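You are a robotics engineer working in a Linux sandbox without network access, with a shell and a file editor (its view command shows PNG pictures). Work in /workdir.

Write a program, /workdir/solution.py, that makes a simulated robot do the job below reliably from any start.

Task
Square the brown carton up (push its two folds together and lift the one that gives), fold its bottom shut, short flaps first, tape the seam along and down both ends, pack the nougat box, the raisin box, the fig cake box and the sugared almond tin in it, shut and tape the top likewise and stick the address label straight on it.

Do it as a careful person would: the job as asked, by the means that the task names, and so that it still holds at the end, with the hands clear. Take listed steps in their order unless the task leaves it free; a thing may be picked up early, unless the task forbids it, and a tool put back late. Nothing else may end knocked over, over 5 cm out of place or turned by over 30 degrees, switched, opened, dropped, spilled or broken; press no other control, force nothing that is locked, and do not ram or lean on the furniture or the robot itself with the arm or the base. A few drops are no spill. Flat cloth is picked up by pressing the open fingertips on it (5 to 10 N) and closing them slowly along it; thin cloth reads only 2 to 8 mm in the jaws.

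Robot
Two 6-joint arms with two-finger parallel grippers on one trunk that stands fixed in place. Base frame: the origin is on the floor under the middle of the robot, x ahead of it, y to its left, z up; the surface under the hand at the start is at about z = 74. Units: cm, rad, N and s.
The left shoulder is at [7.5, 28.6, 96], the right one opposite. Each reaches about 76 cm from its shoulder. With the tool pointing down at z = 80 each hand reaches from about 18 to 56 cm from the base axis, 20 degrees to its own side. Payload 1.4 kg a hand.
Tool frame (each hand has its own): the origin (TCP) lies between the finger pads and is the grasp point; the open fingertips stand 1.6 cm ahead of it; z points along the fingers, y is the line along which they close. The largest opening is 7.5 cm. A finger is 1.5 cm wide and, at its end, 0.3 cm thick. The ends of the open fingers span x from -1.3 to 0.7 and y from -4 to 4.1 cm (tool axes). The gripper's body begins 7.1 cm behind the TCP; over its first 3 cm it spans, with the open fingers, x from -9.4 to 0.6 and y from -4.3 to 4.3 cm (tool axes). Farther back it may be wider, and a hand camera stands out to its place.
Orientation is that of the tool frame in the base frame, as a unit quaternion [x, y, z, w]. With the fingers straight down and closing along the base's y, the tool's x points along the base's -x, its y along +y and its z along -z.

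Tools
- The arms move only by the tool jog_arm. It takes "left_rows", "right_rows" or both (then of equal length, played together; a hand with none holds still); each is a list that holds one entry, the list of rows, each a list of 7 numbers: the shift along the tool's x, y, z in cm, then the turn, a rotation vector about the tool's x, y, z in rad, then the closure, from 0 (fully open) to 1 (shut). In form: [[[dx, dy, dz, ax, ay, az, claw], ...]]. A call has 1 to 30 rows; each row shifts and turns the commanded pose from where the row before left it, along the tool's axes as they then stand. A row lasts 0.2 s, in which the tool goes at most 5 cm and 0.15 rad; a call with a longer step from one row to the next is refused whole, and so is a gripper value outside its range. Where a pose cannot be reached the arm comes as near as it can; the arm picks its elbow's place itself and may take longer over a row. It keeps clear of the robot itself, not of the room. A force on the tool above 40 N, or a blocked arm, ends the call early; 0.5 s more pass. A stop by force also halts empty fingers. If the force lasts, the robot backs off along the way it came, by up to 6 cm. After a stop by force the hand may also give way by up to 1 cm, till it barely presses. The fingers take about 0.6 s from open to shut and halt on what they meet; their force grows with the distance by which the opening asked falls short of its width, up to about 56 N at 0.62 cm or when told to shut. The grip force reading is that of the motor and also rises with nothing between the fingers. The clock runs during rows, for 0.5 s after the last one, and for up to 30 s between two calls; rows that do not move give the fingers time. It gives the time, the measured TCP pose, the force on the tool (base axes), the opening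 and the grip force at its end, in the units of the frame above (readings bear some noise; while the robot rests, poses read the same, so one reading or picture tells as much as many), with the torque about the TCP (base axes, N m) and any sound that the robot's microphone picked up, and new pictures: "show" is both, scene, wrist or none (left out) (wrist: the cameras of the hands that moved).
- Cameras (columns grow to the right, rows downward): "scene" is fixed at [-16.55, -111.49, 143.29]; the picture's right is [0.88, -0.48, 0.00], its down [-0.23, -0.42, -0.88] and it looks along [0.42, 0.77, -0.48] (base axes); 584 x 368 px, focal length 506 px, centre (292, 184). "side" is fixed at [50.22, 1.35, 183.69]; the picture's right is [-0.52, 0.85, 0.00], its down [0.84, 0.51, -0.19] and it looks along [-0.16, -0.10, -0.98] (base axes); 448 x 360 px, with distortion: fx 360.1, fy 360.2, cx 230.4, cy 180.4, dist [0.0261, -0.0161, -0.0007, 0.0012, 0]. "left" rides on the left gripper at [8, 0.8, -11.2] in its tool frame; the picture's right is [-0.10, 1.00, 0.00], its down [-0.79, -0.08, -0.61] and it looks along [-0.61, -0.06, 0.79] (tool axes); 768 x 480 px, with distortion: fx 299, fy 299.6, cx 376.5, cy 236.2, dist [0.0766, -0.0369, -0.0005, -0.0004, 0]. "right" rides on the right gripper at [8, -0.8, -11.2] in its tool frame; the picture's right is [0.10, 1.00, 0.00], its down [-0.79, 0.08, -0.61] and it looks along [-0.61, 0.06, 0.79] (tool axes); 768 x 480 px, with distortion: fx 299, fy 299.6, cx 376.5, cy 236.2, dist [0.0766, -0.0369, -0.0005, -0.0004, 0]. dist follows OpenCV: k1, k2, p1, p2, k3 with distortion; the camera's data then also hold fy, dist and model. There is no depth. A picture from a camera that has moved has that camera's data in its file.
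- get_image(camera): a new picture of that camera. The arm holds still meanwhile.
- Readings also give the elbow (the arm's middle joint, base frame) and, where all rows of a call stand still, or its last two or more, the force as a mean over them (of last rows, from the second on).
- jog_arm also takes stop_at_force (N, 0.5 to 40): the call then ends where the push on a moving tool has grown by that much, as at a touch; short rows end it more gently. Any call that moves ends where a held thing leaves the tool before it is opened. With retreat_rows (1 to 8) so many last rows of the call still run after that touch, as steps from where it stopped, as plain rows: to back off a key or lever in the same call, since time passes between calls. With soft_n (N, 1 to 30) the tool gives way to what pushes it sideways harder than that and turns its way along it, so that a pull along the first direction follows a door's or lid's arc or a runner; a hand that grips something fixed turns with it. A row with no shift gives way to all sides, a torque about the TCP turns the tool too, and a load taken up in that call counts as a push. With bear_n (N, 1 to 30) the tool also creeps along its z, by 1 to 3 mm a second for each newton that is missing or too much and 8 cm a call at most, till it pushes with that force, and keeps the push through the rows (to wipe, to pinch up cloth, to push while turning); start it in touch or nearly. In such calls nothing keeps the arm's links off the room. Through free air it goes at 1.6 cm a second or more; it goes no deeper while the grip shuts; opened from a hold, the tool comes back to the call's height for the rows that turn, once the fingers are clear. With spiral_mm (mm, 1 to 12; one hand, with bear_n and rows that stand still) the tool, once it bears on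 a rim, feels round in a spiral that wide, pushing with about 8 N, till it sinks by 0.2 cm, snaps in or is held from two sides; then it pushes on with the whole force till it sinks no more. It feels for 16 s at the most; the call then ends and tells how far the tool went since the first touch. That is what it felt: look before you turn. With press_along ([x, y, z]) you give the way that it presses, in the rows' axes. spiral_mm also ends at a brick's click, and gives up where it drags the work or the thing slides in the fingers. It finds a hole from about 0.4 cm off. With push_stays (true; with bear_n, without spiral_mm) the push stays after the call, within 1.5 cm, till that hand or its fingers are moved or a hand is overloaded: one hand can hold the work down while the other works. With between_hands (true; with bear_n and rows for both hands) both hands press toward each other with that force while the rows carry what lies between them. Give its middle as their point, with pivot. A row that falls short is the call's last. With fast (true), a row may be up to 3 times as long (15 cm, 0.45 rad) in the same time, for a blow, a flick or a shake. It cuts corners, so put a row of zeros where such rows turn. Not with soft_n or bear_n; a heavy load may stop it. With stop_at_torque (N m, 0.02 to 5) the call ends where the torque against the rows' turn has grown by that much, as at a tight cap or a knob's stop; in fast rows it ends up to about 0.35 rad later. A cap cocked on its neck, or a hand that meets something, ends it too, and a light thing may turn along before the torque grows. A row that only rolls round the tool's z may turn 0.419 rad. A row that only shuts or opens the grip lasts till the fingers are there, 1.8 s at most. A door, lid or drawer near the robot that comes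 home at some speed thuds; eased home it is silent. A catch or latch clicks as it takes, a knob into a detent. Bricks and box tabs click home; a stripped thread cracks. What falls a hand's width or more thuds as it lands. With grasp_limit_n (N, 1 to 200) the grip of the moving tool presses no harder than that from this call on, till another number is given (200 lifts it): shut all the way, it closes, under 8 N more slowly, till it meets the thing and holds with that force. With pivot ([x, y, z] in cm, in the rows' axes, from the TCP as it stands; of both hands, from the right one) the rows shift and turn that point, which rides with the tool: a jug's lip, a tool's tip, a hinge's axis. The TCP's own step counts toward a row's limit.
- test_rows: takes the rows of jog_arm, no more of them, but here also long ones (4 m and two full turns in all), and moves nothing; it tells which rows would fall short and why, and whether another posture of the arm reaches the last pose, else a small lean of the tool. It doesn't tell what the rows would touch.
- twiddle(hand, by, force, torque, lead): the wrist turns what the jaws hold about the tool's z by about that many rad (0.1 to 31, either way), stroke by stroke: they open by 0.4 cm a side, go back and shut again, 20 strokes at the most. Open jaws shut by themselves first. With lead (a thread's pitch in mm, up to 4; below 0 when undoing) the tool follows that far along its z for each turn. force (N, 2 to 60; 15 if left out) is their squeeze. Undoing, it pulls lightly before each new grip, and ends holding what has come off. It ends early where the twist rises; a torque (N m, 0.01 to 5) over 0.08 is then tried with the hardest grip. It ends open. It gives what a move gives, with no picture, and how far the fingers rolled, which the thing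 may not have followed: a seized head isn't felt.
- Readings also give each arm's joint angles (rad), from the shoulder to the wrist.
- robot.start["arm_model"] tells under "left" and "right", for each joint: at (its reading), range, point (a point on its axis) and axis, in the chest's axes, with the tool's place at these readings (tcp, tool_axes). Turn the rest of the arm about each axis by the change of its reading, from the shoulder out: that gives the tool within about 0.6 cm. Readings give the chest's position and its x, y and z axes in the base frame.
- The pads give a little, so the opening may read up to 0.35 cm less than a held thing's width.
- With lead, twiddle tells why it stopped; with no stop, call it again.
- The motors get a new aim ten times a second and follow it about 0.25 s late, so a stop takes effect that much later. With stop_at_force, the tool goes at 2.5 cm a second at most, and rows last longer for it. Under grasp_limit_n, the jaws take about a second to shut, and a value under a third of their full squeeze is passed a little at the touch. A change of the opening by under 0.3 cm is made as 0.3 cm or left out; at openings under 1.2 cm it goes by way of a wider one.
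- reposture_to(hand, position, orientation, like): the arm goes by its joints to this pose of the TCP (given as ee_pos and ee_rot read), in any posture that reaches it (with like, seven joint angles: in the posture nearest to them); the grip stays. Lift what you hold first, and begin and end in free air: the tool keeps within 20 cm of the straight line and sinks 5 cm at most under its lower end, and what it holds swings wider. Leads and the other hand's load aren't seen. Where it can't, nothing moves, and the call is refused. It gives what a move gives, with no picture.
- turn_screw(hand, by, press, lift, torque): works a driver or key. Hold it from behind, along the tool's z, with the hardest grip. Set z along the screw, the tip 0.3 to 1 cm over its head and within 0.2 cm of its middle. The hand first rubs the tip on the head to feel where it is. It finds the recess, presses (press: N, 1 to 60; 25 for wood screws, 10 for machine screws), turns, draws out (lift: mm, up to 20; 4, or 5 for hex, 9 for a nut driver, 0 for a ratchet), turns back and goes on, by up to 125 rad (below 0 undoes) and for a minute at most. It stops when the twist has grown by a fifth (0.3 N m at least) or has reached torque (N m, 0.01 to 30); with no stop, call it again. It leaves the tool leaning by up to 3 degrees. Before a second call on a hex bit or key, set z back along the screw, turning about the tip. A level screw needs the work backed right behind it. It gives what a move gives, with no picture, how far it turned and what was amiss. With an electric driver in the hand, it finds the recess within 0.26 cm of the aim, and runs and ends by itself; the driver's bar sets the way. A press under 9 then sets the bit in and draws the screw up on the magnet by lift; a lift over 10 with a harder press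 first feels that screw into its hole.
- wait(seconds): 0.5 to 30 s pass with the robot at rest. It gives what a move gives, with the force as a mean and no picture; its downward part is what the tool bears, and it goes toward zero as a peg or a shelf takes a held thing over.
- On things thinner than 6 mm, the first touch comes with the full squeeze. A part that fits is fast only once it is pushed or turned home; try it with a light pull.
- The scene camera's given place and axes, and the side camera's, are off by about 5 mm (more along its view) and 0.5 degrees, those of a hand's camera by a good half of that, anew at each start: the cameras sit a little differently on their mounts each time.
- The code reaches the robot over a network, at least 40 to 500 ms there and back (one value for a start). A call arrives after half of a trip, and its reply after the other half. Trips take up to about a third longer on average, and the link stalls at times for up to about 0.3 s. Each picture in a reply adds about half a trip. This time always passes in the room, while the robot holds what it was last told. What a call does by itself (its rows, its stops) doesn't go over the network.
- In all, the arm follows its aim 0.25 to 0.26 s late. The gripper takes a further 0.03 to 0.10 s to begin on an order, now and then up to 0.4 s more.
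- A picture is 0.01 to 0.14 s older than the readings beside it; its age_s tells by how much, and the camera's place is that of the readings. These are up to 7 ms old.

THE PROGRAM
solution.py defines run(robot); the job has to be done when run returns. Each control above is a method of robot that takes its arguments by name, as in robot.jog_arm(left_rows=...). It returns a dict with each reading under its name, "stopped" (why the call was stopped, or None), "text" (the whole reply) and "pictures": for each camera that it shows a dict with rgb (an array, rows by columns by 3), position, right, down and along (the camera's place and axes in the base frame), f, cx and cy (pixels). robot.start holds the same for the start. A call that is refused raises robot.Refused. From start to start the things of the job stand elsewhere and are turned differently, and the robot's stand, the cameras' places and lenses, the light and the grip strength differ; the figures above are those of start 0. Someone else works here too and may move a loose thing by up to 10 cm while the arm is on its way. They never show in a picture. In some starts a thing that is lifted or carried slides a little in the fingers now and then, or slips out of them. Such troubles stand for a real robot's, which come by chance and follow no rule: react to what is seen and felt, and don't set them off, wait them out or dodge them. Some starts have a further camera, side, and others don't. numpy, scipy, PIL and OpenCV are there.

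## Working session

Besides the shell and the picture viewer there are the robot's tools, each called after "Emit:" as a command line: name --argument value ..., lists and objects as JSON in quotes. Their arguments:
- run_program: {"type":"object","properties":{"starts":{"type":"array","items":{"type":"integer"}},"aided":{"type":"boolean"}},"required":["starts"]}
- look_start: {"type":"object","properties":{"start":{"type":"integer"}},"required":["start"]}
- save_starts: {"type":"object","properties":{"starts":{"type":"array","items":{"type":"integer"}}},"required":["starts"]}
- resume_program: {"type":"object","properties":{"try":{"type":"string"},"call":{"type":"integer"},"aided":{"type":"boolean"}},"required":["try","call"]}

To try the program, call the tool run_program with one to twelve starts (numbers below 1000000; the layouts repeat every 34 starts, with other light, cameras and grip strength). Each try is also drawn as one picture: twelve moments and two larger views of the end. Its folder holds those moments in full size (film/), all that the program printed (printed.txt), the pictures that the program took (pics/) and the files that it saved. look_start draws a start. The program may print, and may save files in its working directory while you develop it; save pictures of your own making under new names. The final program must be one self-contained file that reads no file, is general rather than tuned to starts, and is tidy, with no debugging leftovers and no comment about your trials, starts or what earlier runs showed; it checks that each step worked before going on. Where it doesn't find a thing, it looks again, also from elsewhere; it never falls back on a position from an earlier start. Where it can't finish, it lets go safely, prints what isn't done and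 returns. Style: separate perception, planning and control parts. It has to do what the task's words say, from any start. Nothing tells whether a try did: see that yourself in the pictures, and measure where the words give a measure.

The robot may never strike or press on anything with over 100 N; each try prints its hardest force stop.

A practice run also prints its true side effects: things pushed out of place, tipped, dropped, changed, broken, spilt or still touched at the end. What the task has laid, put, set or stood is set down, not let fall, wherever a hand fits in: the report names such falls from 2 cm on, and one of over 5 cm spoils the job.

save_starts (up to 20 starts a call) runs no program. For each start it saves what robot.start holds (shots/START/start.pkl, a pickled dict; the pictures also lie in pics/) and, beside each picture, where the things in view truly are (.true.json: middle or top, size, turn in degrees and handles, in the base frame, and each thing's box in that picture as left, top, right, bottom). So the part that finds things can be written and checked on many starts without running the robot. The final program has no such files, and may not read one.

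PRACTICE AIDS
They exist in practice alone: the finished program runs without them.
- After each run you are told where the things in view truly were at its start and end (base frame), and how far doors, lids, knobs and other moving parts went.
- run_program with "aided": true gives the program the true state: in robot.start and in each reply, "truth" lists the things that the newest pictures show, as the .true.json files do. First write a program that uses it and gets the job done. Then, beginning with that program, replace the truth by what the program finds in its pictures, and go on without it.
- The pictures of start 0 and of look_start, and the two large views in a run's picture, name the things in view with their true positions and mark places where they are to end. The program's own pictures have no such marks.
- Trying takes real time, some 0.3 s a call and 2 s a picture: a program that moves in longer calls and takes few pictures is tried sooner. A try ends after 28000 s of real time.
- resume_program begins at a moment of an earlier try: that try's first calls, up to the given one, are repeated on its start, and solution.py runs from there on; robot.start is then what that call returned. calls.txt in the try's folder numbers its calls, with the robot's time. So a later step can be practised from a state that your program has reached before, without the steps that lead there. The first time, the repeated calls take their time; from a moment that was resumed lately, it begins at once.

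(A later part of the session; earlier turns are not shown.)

```bash
cd /workdir && ls && wc -l src/*.py
```

```text
dev
pics
runs
shots
solution.py
src
start0
tools
view
   158 src/a_geometry.py
   105 src/b_arms.py
    84 src/c_shapes.py
   252 src/d_vision.py
   306 src/e_world.py
   143 src/f_room.py
   750 src/g_plans.py
   277 src/h_rig.py
    65 src/i_eyes.py
   577 src/j_skills.py
    61 src/k_job.py
  2778 total
```

```bash
cd /workdir && cat src/j_skills.py
```

```text
# ======================================================================================================================
# Control: the steps of the job
# ======================================================================================================================
class Skill:
    """Steps that share the rig, the eyes and the schedule."""
    ATTEMPTS = 5

    def __init__(self, rig, eyes):
        self.rig, self.eyes, self.world = rig, eyes, rig.world
        self.schedule, self.guesses, self.attempt = None, [], 0

    @property
    def flaps(self):
        return self.world.rest('carton')[1:]

    def insist(self, step, *arguments):
        """Takes a step; after trouble, frees the hands, looks again and takes it anew."""
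        for self.attempt in range(self.ATTEMPTS):
            self.guesses = [self.world.guess('carton')]
            try:
                return step(*arguments)
            except Trouble:
                if self.attempt == self.ATTEMPTS - 1:
                    raise
            lost = self.back_off()
            self.eyes.seek('carton', self.guesses)
            for name in lost:
                self.eyes.seek(name)

    def foresee(self, place=None, spread=0.8, flaps=(), **shape):
        """The carton is about to come to that place, with those flaps bent; after trouble it may or may not have."""
        self.world.expect('carton', place, spread, **shape)
        self.world.bent(dict(flaps))
        self.guesses.append(self.world.guess('carton'))

    def back_off(self):
        """Frees the hands from whatever they touch; what they carry stays in them. Gives the things that they have lost."""
        rig, world, lost = self.rig, self.world, []
        for hand, arm in rig.arms.items():
            arm.point = TIP
            with contextlib.suppress(Trouble):
                if not self.eyes.resting(hand):
                    rig.lift(0.5, hand)
                    rig.move(**{hand: ()}, rest=4)
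                for name, (_, grip) in [item for item in world.held.items() if item[1][0] == hand and arm.gap < 1]:
                    fallen = rig.at(hand) @ grip.inv()
                    world.expect(name, on_table(*fallen.p[:2], fallen.yaw), 2.5, rest=())
                    arm.carry()
                    lost.append(name)
                if arm.weight:
                    rig.move(**{hand: rig.at(hand).shifted(Z * np.clip(TABLE + 30 - rig.at(hand).p[2], 0, 7))}, speed=6)
                elif not self.eyes.resting(hand):
                    if arm.aim.claw == 1 and arm.gap > 0.12:
                        rig.move(**{hand: max(1 - (arm.gap + 2) / FULL_GAP, 0)}, rest=3)
                    rig.move(**{hand: [rig.at(hand).ahead(-4), rig.at(hand).ahead(-6).shifted(Z * 2)]}, speed=6)
        return lost

    def fitted(self, plan):
        """The plan, suited to where its thing now is."""
        plan = copy.copy(plan)
        plan.follow(self.world)
        tune(self.world, [plan])
        return plan

    def approach(self, plan, stance, claw):
        """Brings the hands to stance(), which hangs on the plan; looks from there, and corrects both."""
        for _ in range(3):
            goals = stance()
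            self.eyes.rest(*(hand for hand in HANDS if hand not in goals))
            order = sorted(goals, key=lambda hand: -self.rig.apart(hand, goals[hand]))
            if len(order) == 2 and self.rig.apart(order[0], goals[order[0]]) < 2:
                self.eyes.rest(order[1])
            for hand in order:
                self.rig.travel(hand, goals[hand], 1 if self.rig.arms[hand].weight else claw[hand] if isinstance(claw, dict) else claw)
            if not self.eyes.see(plan.thing, *goals):
                self.eyes.seek(plan.thing)
            plan.follow(self.world)
            if all(norm(self.rig.goal(hand).p - pose.p) < 2 for hand, pose in stance().items()):
                return self.rig.reach(**stance())
        raise Trouble(f'the {plan.thing} does not keep its place')

    def pinch(self, force, *hands):
        self.rig.grip(force, *hands)
        check(all(0.1 < self.rig.gap(hand) < 1.0 for hand in hands), 'a flap is not between the fingers')

    def draw(self, move, width):
        """Pinches a thing and draws it over the table to the move's place."""
        rig, hand = self.rig, move.hand
        self.approach(move, lambda: {hand: (move.start @ move.grip).ahead(-5)}, 1 - move.OPENING / FULL_GAP)
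        rig.reach(**{hand: move.start @ move.grip})
        rig.grip(30, hand)
        check(abs(rig.gap(hand) / width - 1) < 0.7, f'the {move.thing} is not between the fingers')
        self.world.expect(move.thing, move.place, 1.0)
        self.guesses.append(self.world.guess('carton'))
        rig.reach(**{hand: move.way() + [move.place @ move.grip]}, speed=7)
        rig.move(**{hand: 1 - (width + 2.6) / FULL_GAP}, rest=3)
        rig.move(**{hand: (move.place @ move.grip).ahead(-5)})

    def bring(self, plan, hinge):
        """Draws the open carton to the plan's place, unless it stands well for it."""
        if not suits(self.world, plan):
            self.draw(best_of(self.world, Bringing.options(self.world, plan.place, hinge)), 0.5)


class Erecting(Skill):
    """From the flat carton to one that stands with its bottom up, and from there, once that is taped, to one with its top up."""

    def slide(self):
        rig, world = self.rig, self.world
        for _ in range(7):
            if suits(world, self.schedule.square, (1.8, 0.06)):
                return
            stroke = Sliding(self.schedule.square.place, start=world.place('carton')).stroke(world)
            check(stroke, 'the flat carton cannot be slid')
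            self.approach(stroke, lambda: stroke.pressing(0, 4), 1)
            hands, end = list(stroke.points), stroke.shares[-1]
            rig.reach(**stroke.pressing(0, 2))
            rig.move(**stroke.pressing(0, 0.7, stroke.PRESS), speed=3)
            self.foresee(stroke.pose(end), 1.5)
            rig.move(**{hand: [stroke.pressing(share, 0.7, stroke.PRESS)[hand] for share in stroke.shares] for hand in hands}, speed=6)
            rig.track(**stroke.pressing(end, 0.7, stroke.PRESS), tries=2)
            rig.lift(5, *hands)
            check(self.eyes.see('carton', *hands), 'the flat carton is not to be seen')

    def square(self):
        plan = self.fitted(self.schedule.square)
        if plan.opened <= plan.AJAR:
            if plan.opened < 7:
                self.world.expect('carton', rest=())
                self.slide()
            plan = self.fitted(plan)
            self.crack(plan)
        if abs(plan.opened - 90) > 8:
            self.raise_wall(plan)
        check(abs(self.world.rest('carton')[0]) < 12, 'the carton does not stay square')

    def crack(self, plan):
        """Pins the lower side by the rim of a flap, feels for the right fold, pushes it in and raises it part way."""
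        rig, ahead = self.rig, lambda distance: plan.fold.R[:, 0] * distance
        self.approach(plan, lambda: dict(left=plan.rim(-9, 2.5), right=plan.crack(0, 0, (-17.2, 2.5))), 0)
        rig.move(left=plan.rim(-8.7, 1.3), right=plan.crack(0, 0, (-16.7, 1.3)))
        rig.skim('left', ahead(1), 2.2, 0.55)
        pinned = rig.goal('left').shifted(ahead(0.6) - Z * 0.4)
        rig.move(left=[pinned, Push(pinned, ahead(1) - Z * 11, plan.LOWER_TIP)], speed=2, rest=2)
        met = rig.skim('right', plan.fold.R[:, 1], 3.6, 0.3)
        check(met, 'the fold was not felt')
        flat, force = (plan.fold.inv() @ met @ plan.LOWER_TIP)[1:] - (0, 0.1), 1.15 + 0.15 * self.attempt
        rig.move(right=plan.crack(0, force, flat), speed=2.5)
        rig.move(right=[plan.crack(angle, force, flat) for angle in (5, 15, 25, 35, 44, 53, 62)], speed=4, rest=10)
        rig.move(right=[plan.crack(44, 0, flat), plan.crack(30, 0, flat - (0.5, 0)), plan.crack(25, 0, flat - (3, 0))], speed=6)
        rig.move(left=[pinned.shifted(Z * 0.6), pinned.shifted(ahead(-2.8) + Z), pinned.shifted(ahead(-5.5) + Z * 2)], speed=6)
        self.foresee(rest=[65])
        self.world.belief.loosen('carton', (0, 0, 0, 8))

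    def raise_wall(self, plan):
        """Pins the lower side, and bends the walls well past square till they stay square."""
        rig, world = self.rig, self.world
        self.approach(plan, lambda: dict(left=plan.pin(-9, 1.8), right=plan.under(plan.opened)), 1)
        check(plan.opened > plan.AJAR, 'the flat carton has not opened')
        pinned, first = plan.pin(-5.7, 0.6), min(plan.opened, 87) - 9
        rig.reach(left=plan.pin(-6.1, 1.5), speed=4)
        rig.move(left=[pinned, Push(pinned, Z * -9, plan.LEFT_TIP)], speed=3, rest=2)
        rig.move(right=[plan.lift(angle) for angle in (first, 13, 25, 45, 65, 87) if angle >= first], speed=7)
        self.guesses = [(plan.place, 1.0, lying_carton, [shear]) for shear in (80, 60, 40, 20, 5)]
        for attempt in range(4):
            rig.move(right=[plan.lift(angle) for angle in np.linspace(87, 138, 4)], rest=10)
            rig.move(right=[plan.lift(angle, 0) for angle in (125, 105, 87, 68)], rest=2)
            if attempt:
                check(self.eyes.see('carton', *HANDS, guesses=self.guesses), 'the carton is not to be seen')
                if not 6 < world.rest('carton')[0] < 25:
                    break
        rig.move(left=[pinned.shifted(Z * 0.6), pinned.ahead(-3).shifted(Z * 0.6), pinned.ahead(-7).shifted(Z)], speed=5)

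    def upend(self):
        self.roll_up(self.schedule.upend, BOTTOM_UP)

    def right(self):
        self.roll_up(self.schedule.right, TOP_UP)

    def roll_up(self, plan, hinge):
        """Rolls the lying carton onto its far end by its side flaps, taking a new grip half way."""
        rig, world = self.rig, self.world
        if len(world.rest('carton')) == 5:
            return
        if self.fitted(plan).lack > max(plan.lack + 1, 4.5):
            self.draw(best_of(world, self.fitted(plan).bringings(world.place('carton'), plan.start)), 0.5)
        plan = self.fitted(plan)
        self.approach(plan, lambda: plan.rolled(0, False, 0, 3.6), 0.55)
        rig.reach(**plan.rolled(0, False), speed=5)
        self.pinch(10, *HANDS)
        self.foresee(plan.end @ Pose(X * -4) @ plan.mouth.inv() @ world.place('carton'))
        self.foresee(plan.place, 1.2, shape=partial(standing_carton, hinge), rest=np.zeros(5))
        rig.both([plan.rolled(turn, False, 0.8) for turn in range(10, 50, 10)] + [plan.rolled(50, False, 0.3)])
        for hand in HANDS:
            rig.move(**{hand: 0.6}, rest=2)
            rig.reach(**{hand: plan.rolled(50, True, 0.3)[hand]}, speed=8)
            self.pinch(10, hand)
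        rig.both([plan.rolled(turn, True, 1.0) for turn in range(60, 91, 10)] + [plan.rolled(90, True)], rest=2)
        rig.move(0.6, 0.6, rest=3)
        rig.both([plan.rolled(90, True, 0, 5)], speed=6)
        check(self.eyes.see('carton', *HANDS), 'the carton does not stand')

    def topple(self):
        """Lifts the upturned carton by its near end, so that it swings round, and lays it on its far wall."""
        rig, world, force = self.rig, self.world, 6.0
        if world.shapes['carton'] is toppled_carton:
            return
        plan = self.fitted(self.schedule.topple)
        self.approach(plan, lambda: plan.taking(0.8, 0, 5), 0)
        rig.reach(**plan.taking(1.0))
        rig.move(**plan.taking(), speed=4)
        rig.move(**plan.taking(0, force), speed=3)
        self.foresee(plan.place, 1.5, shape=toppled_carton, rest=())
        rig.both([plan.lifting(share, force) for share in np.linspace(0.1, 1, 10)], speed=6, rest=6)
        rig.both([plan.lowering(ahead, z, 0, force) for ahead, z in ((5.5, 1.7), (2.5, 1.0), (0, 0))], speed=3)
        rig.move(**plan.lowering(0, 0, 0.6), speed=3)
        rig.both([plan.lowering(0, 0, 1.2, 0, 2), plan.lowering(0, 0, 1, 0, 6)])
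        check(self.eyes.see('carton', *HANDS), 'the carton does not lie on its end wall')


class Closing(Skill):
    """Shuts the upper flaps, short ones first."""

    def crease(self, hinge, flap):
        """Bends a short flap in a pinch, so that its crease is no longer stiff."""
        rig = self.rig
        self.bring(self.schedule.tuck[hinge], hinge)
        plan = self.fitted(self.schedule.tuck[hinge])
        self.approach(plan, lambda: dict(left=plan.short_pinch(flap, 0, 5.8)), 0.4)
        if self.flaps[flap] > 18:
            return
        rig.reach(left=plan.short_pinch(flap, 0), speed=8)
        self.pinch(45, 'left')
        self.foresee(flaps={flap: 28})
        rig.move(left=[plan.short_pinch(flap, angle) for angle in (13, 25, 40, 52)], rest=12)
        rig.move(left=plan.short_pinch(flap, 28))
        rig.move(left=0.6, rest=2)
        rig.move(left=[plan.short_pinch(flap, 28, 3), plan.short_pinch(flap, 20, 7)])

    def fold(self, plan, pair, force, angles, rests, place):
        """Pushes two facing flaps in at once, which spring back to about the rests (flap: angle); held between the hands
        at the third angle, the carton is drawn to the place."""
        rig = self.rig
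        self.approach(plan, lambda: pair(22, 0, 4.5, 1), 0.3)
        rig.move(**pair(22), speed=4)
        self.foresee(place, flaps=rests)
        for i, angle in enumerate(angles):
            plan.place = place if i > 2 else plan.place
            error = rig.track(**pair(angle, force), within=0.7)
            check(error < 2.5 and all(norm(arm.force) < 21 for arm in rig.arms.values()), 'the flaps do not give')
        rig.wait(2.5)
        rig.relax(*HANDS)
        rest = min(rests.values())
        rig.both([pair(rest + 20), pair(rest, 0, 0, 1.5), pair(rest - 25, 0, 1, 2.2), pair(15, 0, 3.5, 2)])
        seen = self.eyes.see('carton', *HANDS)
        check(seen and all(self.flaps[flap] > 0.7 * rest for flap in rests), 'the flaps have not stayed down')

    def fold_shorts(self, hinge):
        plan = self.fitted(self.schedule.tuck[hinge])
        self.fold(plan, plan.shorts, 3.4, (38, 55, 75, 98, 122 if hinge == BOTTOM_UP else 110), {0: 70, 2: 70}, plan.place)

    def take_long(self, plan, flap, place):
        """Pinches a long flap's end, and by it carries the carton to the place."""
        rig = self.rig
        taking = lambda: plan.long_pinch(flap, max(self.flaps[flap] - 3, 0), 6 * (flap == 3))
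        self.approach(plan, lambda: dict(right=taking().ahead(-6.5)), 0.45)
        rig.reach(right=taking(), speed=8)
        rig.move(right=(plan.long_pinch(flap, 3, 2), 1), rest=5, grasp_limit_n=45)
        check(0.1 < rig.gap('right') < 1.0, 'a long flap is not between the fingers')
        carry = Bringing(place, start=plan.place, hand='right', grip=plan.place.inv() @ plan.long_pinch(flap, 3))
        tune(self.world, [carry])
        self.foresee(place)
        rig.reach(right=carry.way() + [place @ carry.grip], speed=8)
        plan.place = place

    def bend_long(self, plan, flap, *angles):
        self.foresee(flaps={flap: 37, 0: 86, 2: 86})
        for angle in angles:
            self.rig.track(right=Push(plan.long_pinch(flap, angle, 2), -Z), tries=1)

    def leave_long(self, plan, flap):
        rig = self.rig
        rig.wait(3)
        rig.move(right=plan.long_pinch(flap, 42), speed=6)
        rig.move(right=0.65, rest=2)
        rig.move(right=plan.leaving(flap))
        check(self.eyes.see('carton', 'right') and self.flaps[flap] > plan.BENT, 'a long flap has not stayed in')

    def tuck(self, hinge):
        """Bends the near long flap in while the left fingers hold both short flaps down."""
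        rig, plan = self.rig, copy.copy(self.schedule.tuck[hinge])
        if self.flaps[1] > plan.BENT:
            return
        plan.follow(self.world)
        self.take_long(plan, 1, self.schedule.tuck[hinge].place)
        rig.travel('left', plan.hold(2.5, 14, 5, 15), 1)
        rig.reach(left=[plan.hold(2.5, 5, 5, 8), plan.hold(3, -6, 4.5)], speed=8)
        rig.move(left=Push(plan.hold(3.2, -6, -1.2), Z * -2.5), speed=5)
        self.bend_long(plan, 1, 20, 38)
        rig.move(left=[plan.hold(3.2, -6, 2), plan.hold(3, 5, 3, 8), plan.hold(3, 16, 4, 15)])
        self.bend_long(plan, 1, 54, 70)
        self.leave_long(plan, 1)

    def turn_and_bend(self, hinge):
        """Swings the carton lengthwise to its place by its far long flap, and bends that in."""
        plan = copy.copy(self.schedule.seal[hinge])
        if self.flaps[3] > plan.BENT and (self.world.place('carton').gap(plan.place) < vec(2.6, 0.2)).all():
            return
        plan.follow(self.world)
        self.take_long(plan, 3, self.schedule.seal[hinge].place)
        self.bend_long(plan, 3, 25, 50, 70)
        self.leave_long(plan, 3)

    def fold_longs(self, hinge):
        self.turn_and_bend(hinge)
        station = self.schedule.seal[hinge]
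        plan = self.fitted(station)
        self.fold(plan, plan.longs, 6.5, (45, 62, 74, 75, 84), {1: 51, 3: 51}, station.place)
        check(self.attempt > 1 or suits(self.world, station), 'the carton has left its place')


class Handling(Skill):
    """Takes things up, and sets them down."""

    def take(self, plan, force, width, weight, balls):
        rig, hand = self.rig, plan.hand
        self.world.expect(plan.thing)
        self.approach(plan, lambda: {hand: plan.hover}, 0)
        rig.reach(**{hand: plan.pose.shifted(Z * 2).ahead(-0.7)})
        rig.reach(**{hand: plan.pose}, speed=4)
        rig.grip(force, hand)
        check(abs(rig.gap(hand) - width) < 0.7, f'the {plan.thing} is not between the fingers')
        rig.arms[hand].carry(weight, plan.grip.inv() @ (Z * 2.5), balls)
        self.world.take(plan.thing, hand, plan.grip)
        rig.move(**{hand: plan.pose.shifted(Z * 8)})

    def lower(self, hand, way):
        """Lowers what the hand carries along the way, and stops holding its weight."""
        rig = self.rig
        for pose in way[:-1]:
            rig.move(**{hand: pose}, speed=7)
            check(norm(rig.arms[hand].error) < 2.0, 'something is in the way')
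            check(rig.gap(hand) > 1, 'the jaws are empty')
            rig.settle(hand, within=0.3, tries=1)
        rig.move(**{hand: way[-1]}, speed=3)
        rig.arms[hand].carry()
        rig.move(**{hand: ()})

    def set_down(self, plan):
        rig, hand = self.rig, plan.hand
        pose = plan.place @ self.world.place(plan.thing).inv()
        rig.travel(hand, pose.shifted(Z * 7))
        self.lower(hand, [pose.shifted(Z * z) for z in (2, 0.1)])
        self.world.expect(plan.thing, plan.place, rest=())
        rig.move(**{hand: 0}, rest=3)
        rig.move(**{hand: [pose.shifted(Z * 2).ahead(-0.7), pose.shifted(Z * 3).ahead(-4)]})


class Filling(Handling):
    """Moves the goods out of the way, and later into the carton."""

    def take_goods(self, plan):
        self.take(plan, 22, GOODS[plan.thing][0][1], 1.2, goods_load(plan.thing, plan.grip))

    def any_grip(self, name):
        grips = [goods_grip(name, cos_sin(tilt)[1] + along, tilt) for along in (0, -1.5, 1.5)[:1 if name == TIN else 3]
                 for tilt in (0, 15, -15, 30, 45, 60)]
        return best_of(self.world, Fetching.options(self.world, name, grips))

    def park(self, name, for_long=True):
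        world = self.world
        if name not in world.held:
            self.take_goods(self.any_grip(name))
        self.set_down(self.schedule.parking(world, name, for_long))

    def clear(self):
        """Parks the goods that are in the way, those first that are easiest to take."""
        waiting = set(GOODS)
        while names := [name for name in sorted(waiting) if self.schedule.in_the_way(self.world, name)]:
            name = min(names, key=lambda name: self.any_grip(name).lack)
            self.insist(self.park, name)
            waiting.remove(name)

    def pack(self, name):
        rig, world, plan = self.rig, self.world, copy.copy(self.schedule.pack)
        if world.swing(name) > plan.SWING:
            self.park(name, for_long=False)
        if name not in world.held:
            self.bring(plan, TOP_UP)
            if self.schedule.packing_grip(world, name).lack > 2.5:
                self.park(name, for_long=False)
            self.take_goods(self.schedule.packing_grip(world, name))
        plan.follow(world)
        world.expect('carton', spread=0.4)
        self.approach(plan, lambda: dict(left=plan.way(name)[0] @ plan.grip(name)), 1)
        check(world.swing(name) <= plan.SWING, f'the {name} has swung round in the jaws')
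        way = [foot @ plan.grip(name) for foot in plan.way(name)]
        self.lower('left', way[1:])
        world.remove(name)
        rig.move(left=1 - (GOODS[name][0][1] + 0.9) / FULL_GAP, rest=3)
        rig.move(left=way[-2::-1])


class Taping(Handling):
    """Rolls the tape up the far wall, along the seam and down the near wall, while the left hand holds the carton."""
    origin = None

    @property
    def parted(self):
        return self.rig.heard.rfind('snap') > self.rig.heard.rfind('rip')

    def roll(self, plan, *way, tries=1):
        """Leads the roller along the way; gives what it lacks of the end, in the carton's axes."""
        arm = self.rig.arms['right']
        arm.point = plan.grip.inv().p
        if way[1:]:
            self.rig.move(right=[plan.roller(*at) for at in way[:-1]], speed=4)
        self.rig.track(tries, 0.4, 4, right=plan.roller(*way[-1]))
        error, arm.point = arm.error, TIP
        return error @ plan.place.R

    def roll_on_wall(self, plan, *way):
        """The same against an end wall, which may give way: the plan moves along with it, by the distance given back."""
        lack = self.roll(plan, *way)[0]
        self.rig.arms['right'].aim.trim -= 0.8 * lack * plan.place.R[:, 0]
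        plan.place = plan.place @ Pose(X * -lack)
        return -lack

    def watch(self, plan, *hands):
        """Looks where the shut carton has got to."""
        self.foresee(plan.place, rest=(self.world.rest('carton')[0], 90, 88, 90, 88))
        if self.eyes.see('carton', *hands):
            plan.follow(self.world)

    def take_gun(self, plan):
        """Takes the gun up, drawing it nearer first if it lies too far off for the grip."""
        place = self.world.place('gun')
        fetch, self.origin = best_of(self.world, plan.gun_fetches(place), 1.5), self.origin or place
        if norm(fetch.place.p - place.p) > 1:
            self.draw(best_of(self.world, Drawing.options(fetch.place, place)), HANDLE_WIDTH)
        self.take(fetch, 200, HANDLE_WIDTH, 4.0, plan.gun_load())

    def tape(self, hinge):
        rig, world, plan = self.rig, self.world, self.fitted(self.schedule.seal[hinge])
        if 'gun' not in world.held:
            self.take_gun(plan)
        world.expect('carton', spread=0.4)
        self.approach(plan, lambda: dict(left=plan.weigh(7), right=plan.roller(plan.END + 1.8, 3, 36)), 0.2)
        for z, force in ((3.6, 1), (2, 7), (0.2, plan.WEIGHT)):
            error = rig.track(2, left=plan.weigh(z, force))
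        check(error < 1.5, 'the long flaps do not lie flat')
        felt = copy.copy(plan)
        self.lay_far_leg(felt)
        self.lay_far_half(plan, felt)
        self.lay_near_half(felt)
        self.push_on(felt, plan.pushed.place)
        self.lay_near_leg(felt)
        world.expect('carton', spread=1.0)
        views = self.eyes.see('carton', 'left')
        check(views and min(self.flaps[1::2]) > 75, 'the tape does not hold the flaps')

    def lay_leg(self, plan, side, stops, forces):
        """Rolls along the far (1) or near (-1) wall by the stops (z, slope), ever harder till the tape is heard running."""
        wall, off = side * plan.END, side * (plan.END + 1.0)
        for force in forces:
            self.roll(plan, (off, *stops[0]), tries=3)
            self.rig.heard, yielded = '', 0.0
            for stop in (stops[0], *stops):
                yielded += self.roll_on_wall(plan, (wall, *stop, -side * force * (1 if abs(yielded) < 3 else 0.6)))
            if 'rip' in self.rig.heard:
                return
            self.roll(plan, (off + side * 0.5, *stops[-1]))
        raise Trouble('the tape does not take on an end wall')

    def lay_far_leg(self, plan):
        end, r = plan.END, plan.ROLLER
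        self.roll(plan, (end + 1.8, 1, 28), (end + 1.8, 1 - plan.leg, 18))
        self.lay_leg(plan, 1, [(-plan.leg, 10), (-0.6 * plan.leg, 13), (-1.2, 20)], (4, 6, 8))
        self.roll(plan, (end + 0.3, 0.3, 28), tries=2)
        self.watch(plan, *HANDS)
        self.roll(plan, (end - 0.2 * r, r, 32), (end - r - 0.8, r + 0.5, 33), tries=2)

    def lay_seam(self, plan, *stops):
        for x, slope, press in stops:
            lack = self.roll(plan, (x, plan.ROLLER, slope, 0, press))
            check(abs(lack[1]) < 2.2 and lack[2] < 1.8, 'the roller has left the seam')
        check('rip' in self.rig.heard and 'snap' not in self.rig.heard, 'the tape does not run')
        self.rig.heard = ''

    def lay_far_half(self, held, plan):
        """Rolls up to the left hand, which then lets go and looks where the carton is."""
        edge, stop = plan.END - plan.ROLLER, (plan.place.inv() @ held.place).p[0] + held.HALFWAY
        self.rig.heard = ''
        self.lay_seam(plan, (edge - 1.3, 30, 4), ((edge + stop) / 2 - 0.5, 23, 6), (stop, 17, 6))
        self.rig.move(left=held.release())
        self.watch(plan, *HANDS)

    def lay_near_half(self, plan):
        end, r = plan.END, plan.ROLLER
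        self.lay_seam(plan, (-2, 28, 6), (-6.7, 39, 6), (r + 0.8 - end, 42, 5))
        self.roll(plan, (r + 0.6 - end, r + 0.6, 42), tries=3)
        self.roll(plan, (-end - 0.5, r, 42), (-end - 0.6, -0.8, 43))
        self.roll(plan, (-end - 0.5, -1.6, 43), tries=3)

    def push_on(self, plan, goal):
        """Pushes the carton on with the roller, to where the gun has room at the near wall."""
        start, distance = plan.place, (plan.place.inv() @ goal.p)[0]
        for share in np.linspace(0, 1, 6):
            plan.place = start @ Pose(X * distance * share)
            self.roll(plan, (-plan.END, -1.7 - 0.5 * share, 44 + 11 * share, plan.drag))
        self.foresee(plan.place)

    def lay_near_leg(self, plan):
        """Rolls down the near wall while the left hand holds the carton, and tips the blade against it."""
        rig, end, leg = self.rig, plan.END, plan.leg
        rig.travel('left', plan.side_hold(4), 1)
        rig.reach(left=plan.side_hold(2))
        rig.move(left=plan.side_hold(0.2, plan.WEIGHT), speed=4)
        self.watch(plan, 'left')
        check(not self.parted, 'the tape has parted')
        self.lay_leg(plan, -1, [(-2, 55), (-1 - leg / 2, 55), (-leg, 55)], (6, 8.5, 11))
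        for slope in (44, 37, 30):
            if not self.parted:
                self.roll(plan, (-end, -leg, slope, 4))
        self.roll(plan, (-end - 3.8, -leg, 35), (-end - 3.8, 2, 35))
        self.world.expect('carton', plan.place)
        rig.move(left=[plan.side_hold(1), plan.side_hold(3).ahead(-10)])

    def put_back(self, hinge=TOP_UP):
        """Lays the gun down as near its first place as the grip allows and, after its last use, pushes it all the way there."""
        world, plan = self.world, copy.copy(self.schedule.seal[hinge])
        if 'gun' in world.held:
            plan.follow(world)
            self.set_down(best_of(world, plan.gun_fetches(self.origin), 1.0))
        if hinge == TOP_UP and (self.origin.gap(world.place('gun')) > vec(3.2, 0.3)).any():
            self.draw(best_of(world, Drawing.options(self.origin, world.place('gun'))), HANDLE_WIDTH)


class Sticking(Skill):
    """Takes the label off its feeder and sticks it on the lid."""
    peeled = None

    def peel(self):
        rig, world = self.rig, self.world
        plan = self.peeled = best_of(world, (self.fitted(Peeling(roll=roll)) for roll in (90, -90)), 1.8)
        world.expect('feeder')
        self.approach(plan, lambda: dict(left=plan.pinch(5.5, 1)), 0.6)
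        rig.reach(left=plan.pinch(2.6, 0.2), speed=5)
        rig.reach(left=plan.pinch(), speed=4)
        rig.grip(40, 'left')
        rig.move(left=plan.way(), speed=4)
        patch = np.array([(x, y, FEEDER_HEIGHT + 0.05) for x in np.arange(-1, 4.5) for y in np.arange(-2.5, 3)])
        check((world.colour(self.eyes.views('left'), 'white', plan.place @ patch) or 0) < 0.3, 'the label is still on the feeder')
        rig.arms['left'].carry(0.02, TIP, np.array([(0, 0, 4, 4.0), (0, 0, 8, 4.0)]))

    def stick(self):
        rig, world = self.rig, self.world
        plan = self.fitted(Labelling(yaw=self.peeled.yaw, roll=self.peeled.roll))
        world.expect('carton', spread=0.4)
        self.approach(plan, lambda: dict(left=plan.lay(-2.6, 9), right=plan.sweep(4, 4, 0, 9)), 1)
        rig.reach(left=[plan.lay(x, z) for x, z in ((-2.6, 6.2), (-3.5, 4), (-4.1, 2), (-4.3, 0.9))], speed=3)
        rig.reach(right=[plan.sweep(3.5, 2.5), plan.sweep(3.5, 0.8)])
        rig.move(right=[plan.sweep(3.5, 0), plan.sweep(3.5, 0, 5)], speed=3, rest=2)
        rig.move(right=plan.sweep(1, 0, 5), speed=3)
        rig.arms['left'].carry()
        rig.move(left=(plan.lay(-4.3, 1.3), 0.85), rest=4)
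        rig.move(left=[plan.lay(-7.4, 1.3), plan.lay(-9.9, 3.5)], speed=3)
        self.eyes.rest('left')
        rig.move(right=plan.sweep(-5, 0, 5), speed=3)
        rig.lift(6, 'right')
        spot = plan.place @ plan.SPOT
        world.put('label', partial(label_blocks, spot.p[2] - TABLE + 0.1), (*spot.p[:2], spot.yaw), (1.5, 1.0, 4.0))
        views = self.eyes.views(*HANDS)
        check(world.update(views, 'label') and world.update(views, 'carton'), 'the label is not on the lid')
        check(abs(wrap(world.place('label').yaw - world.place('carton').yaw)) < 8, 'the label is askew')
```

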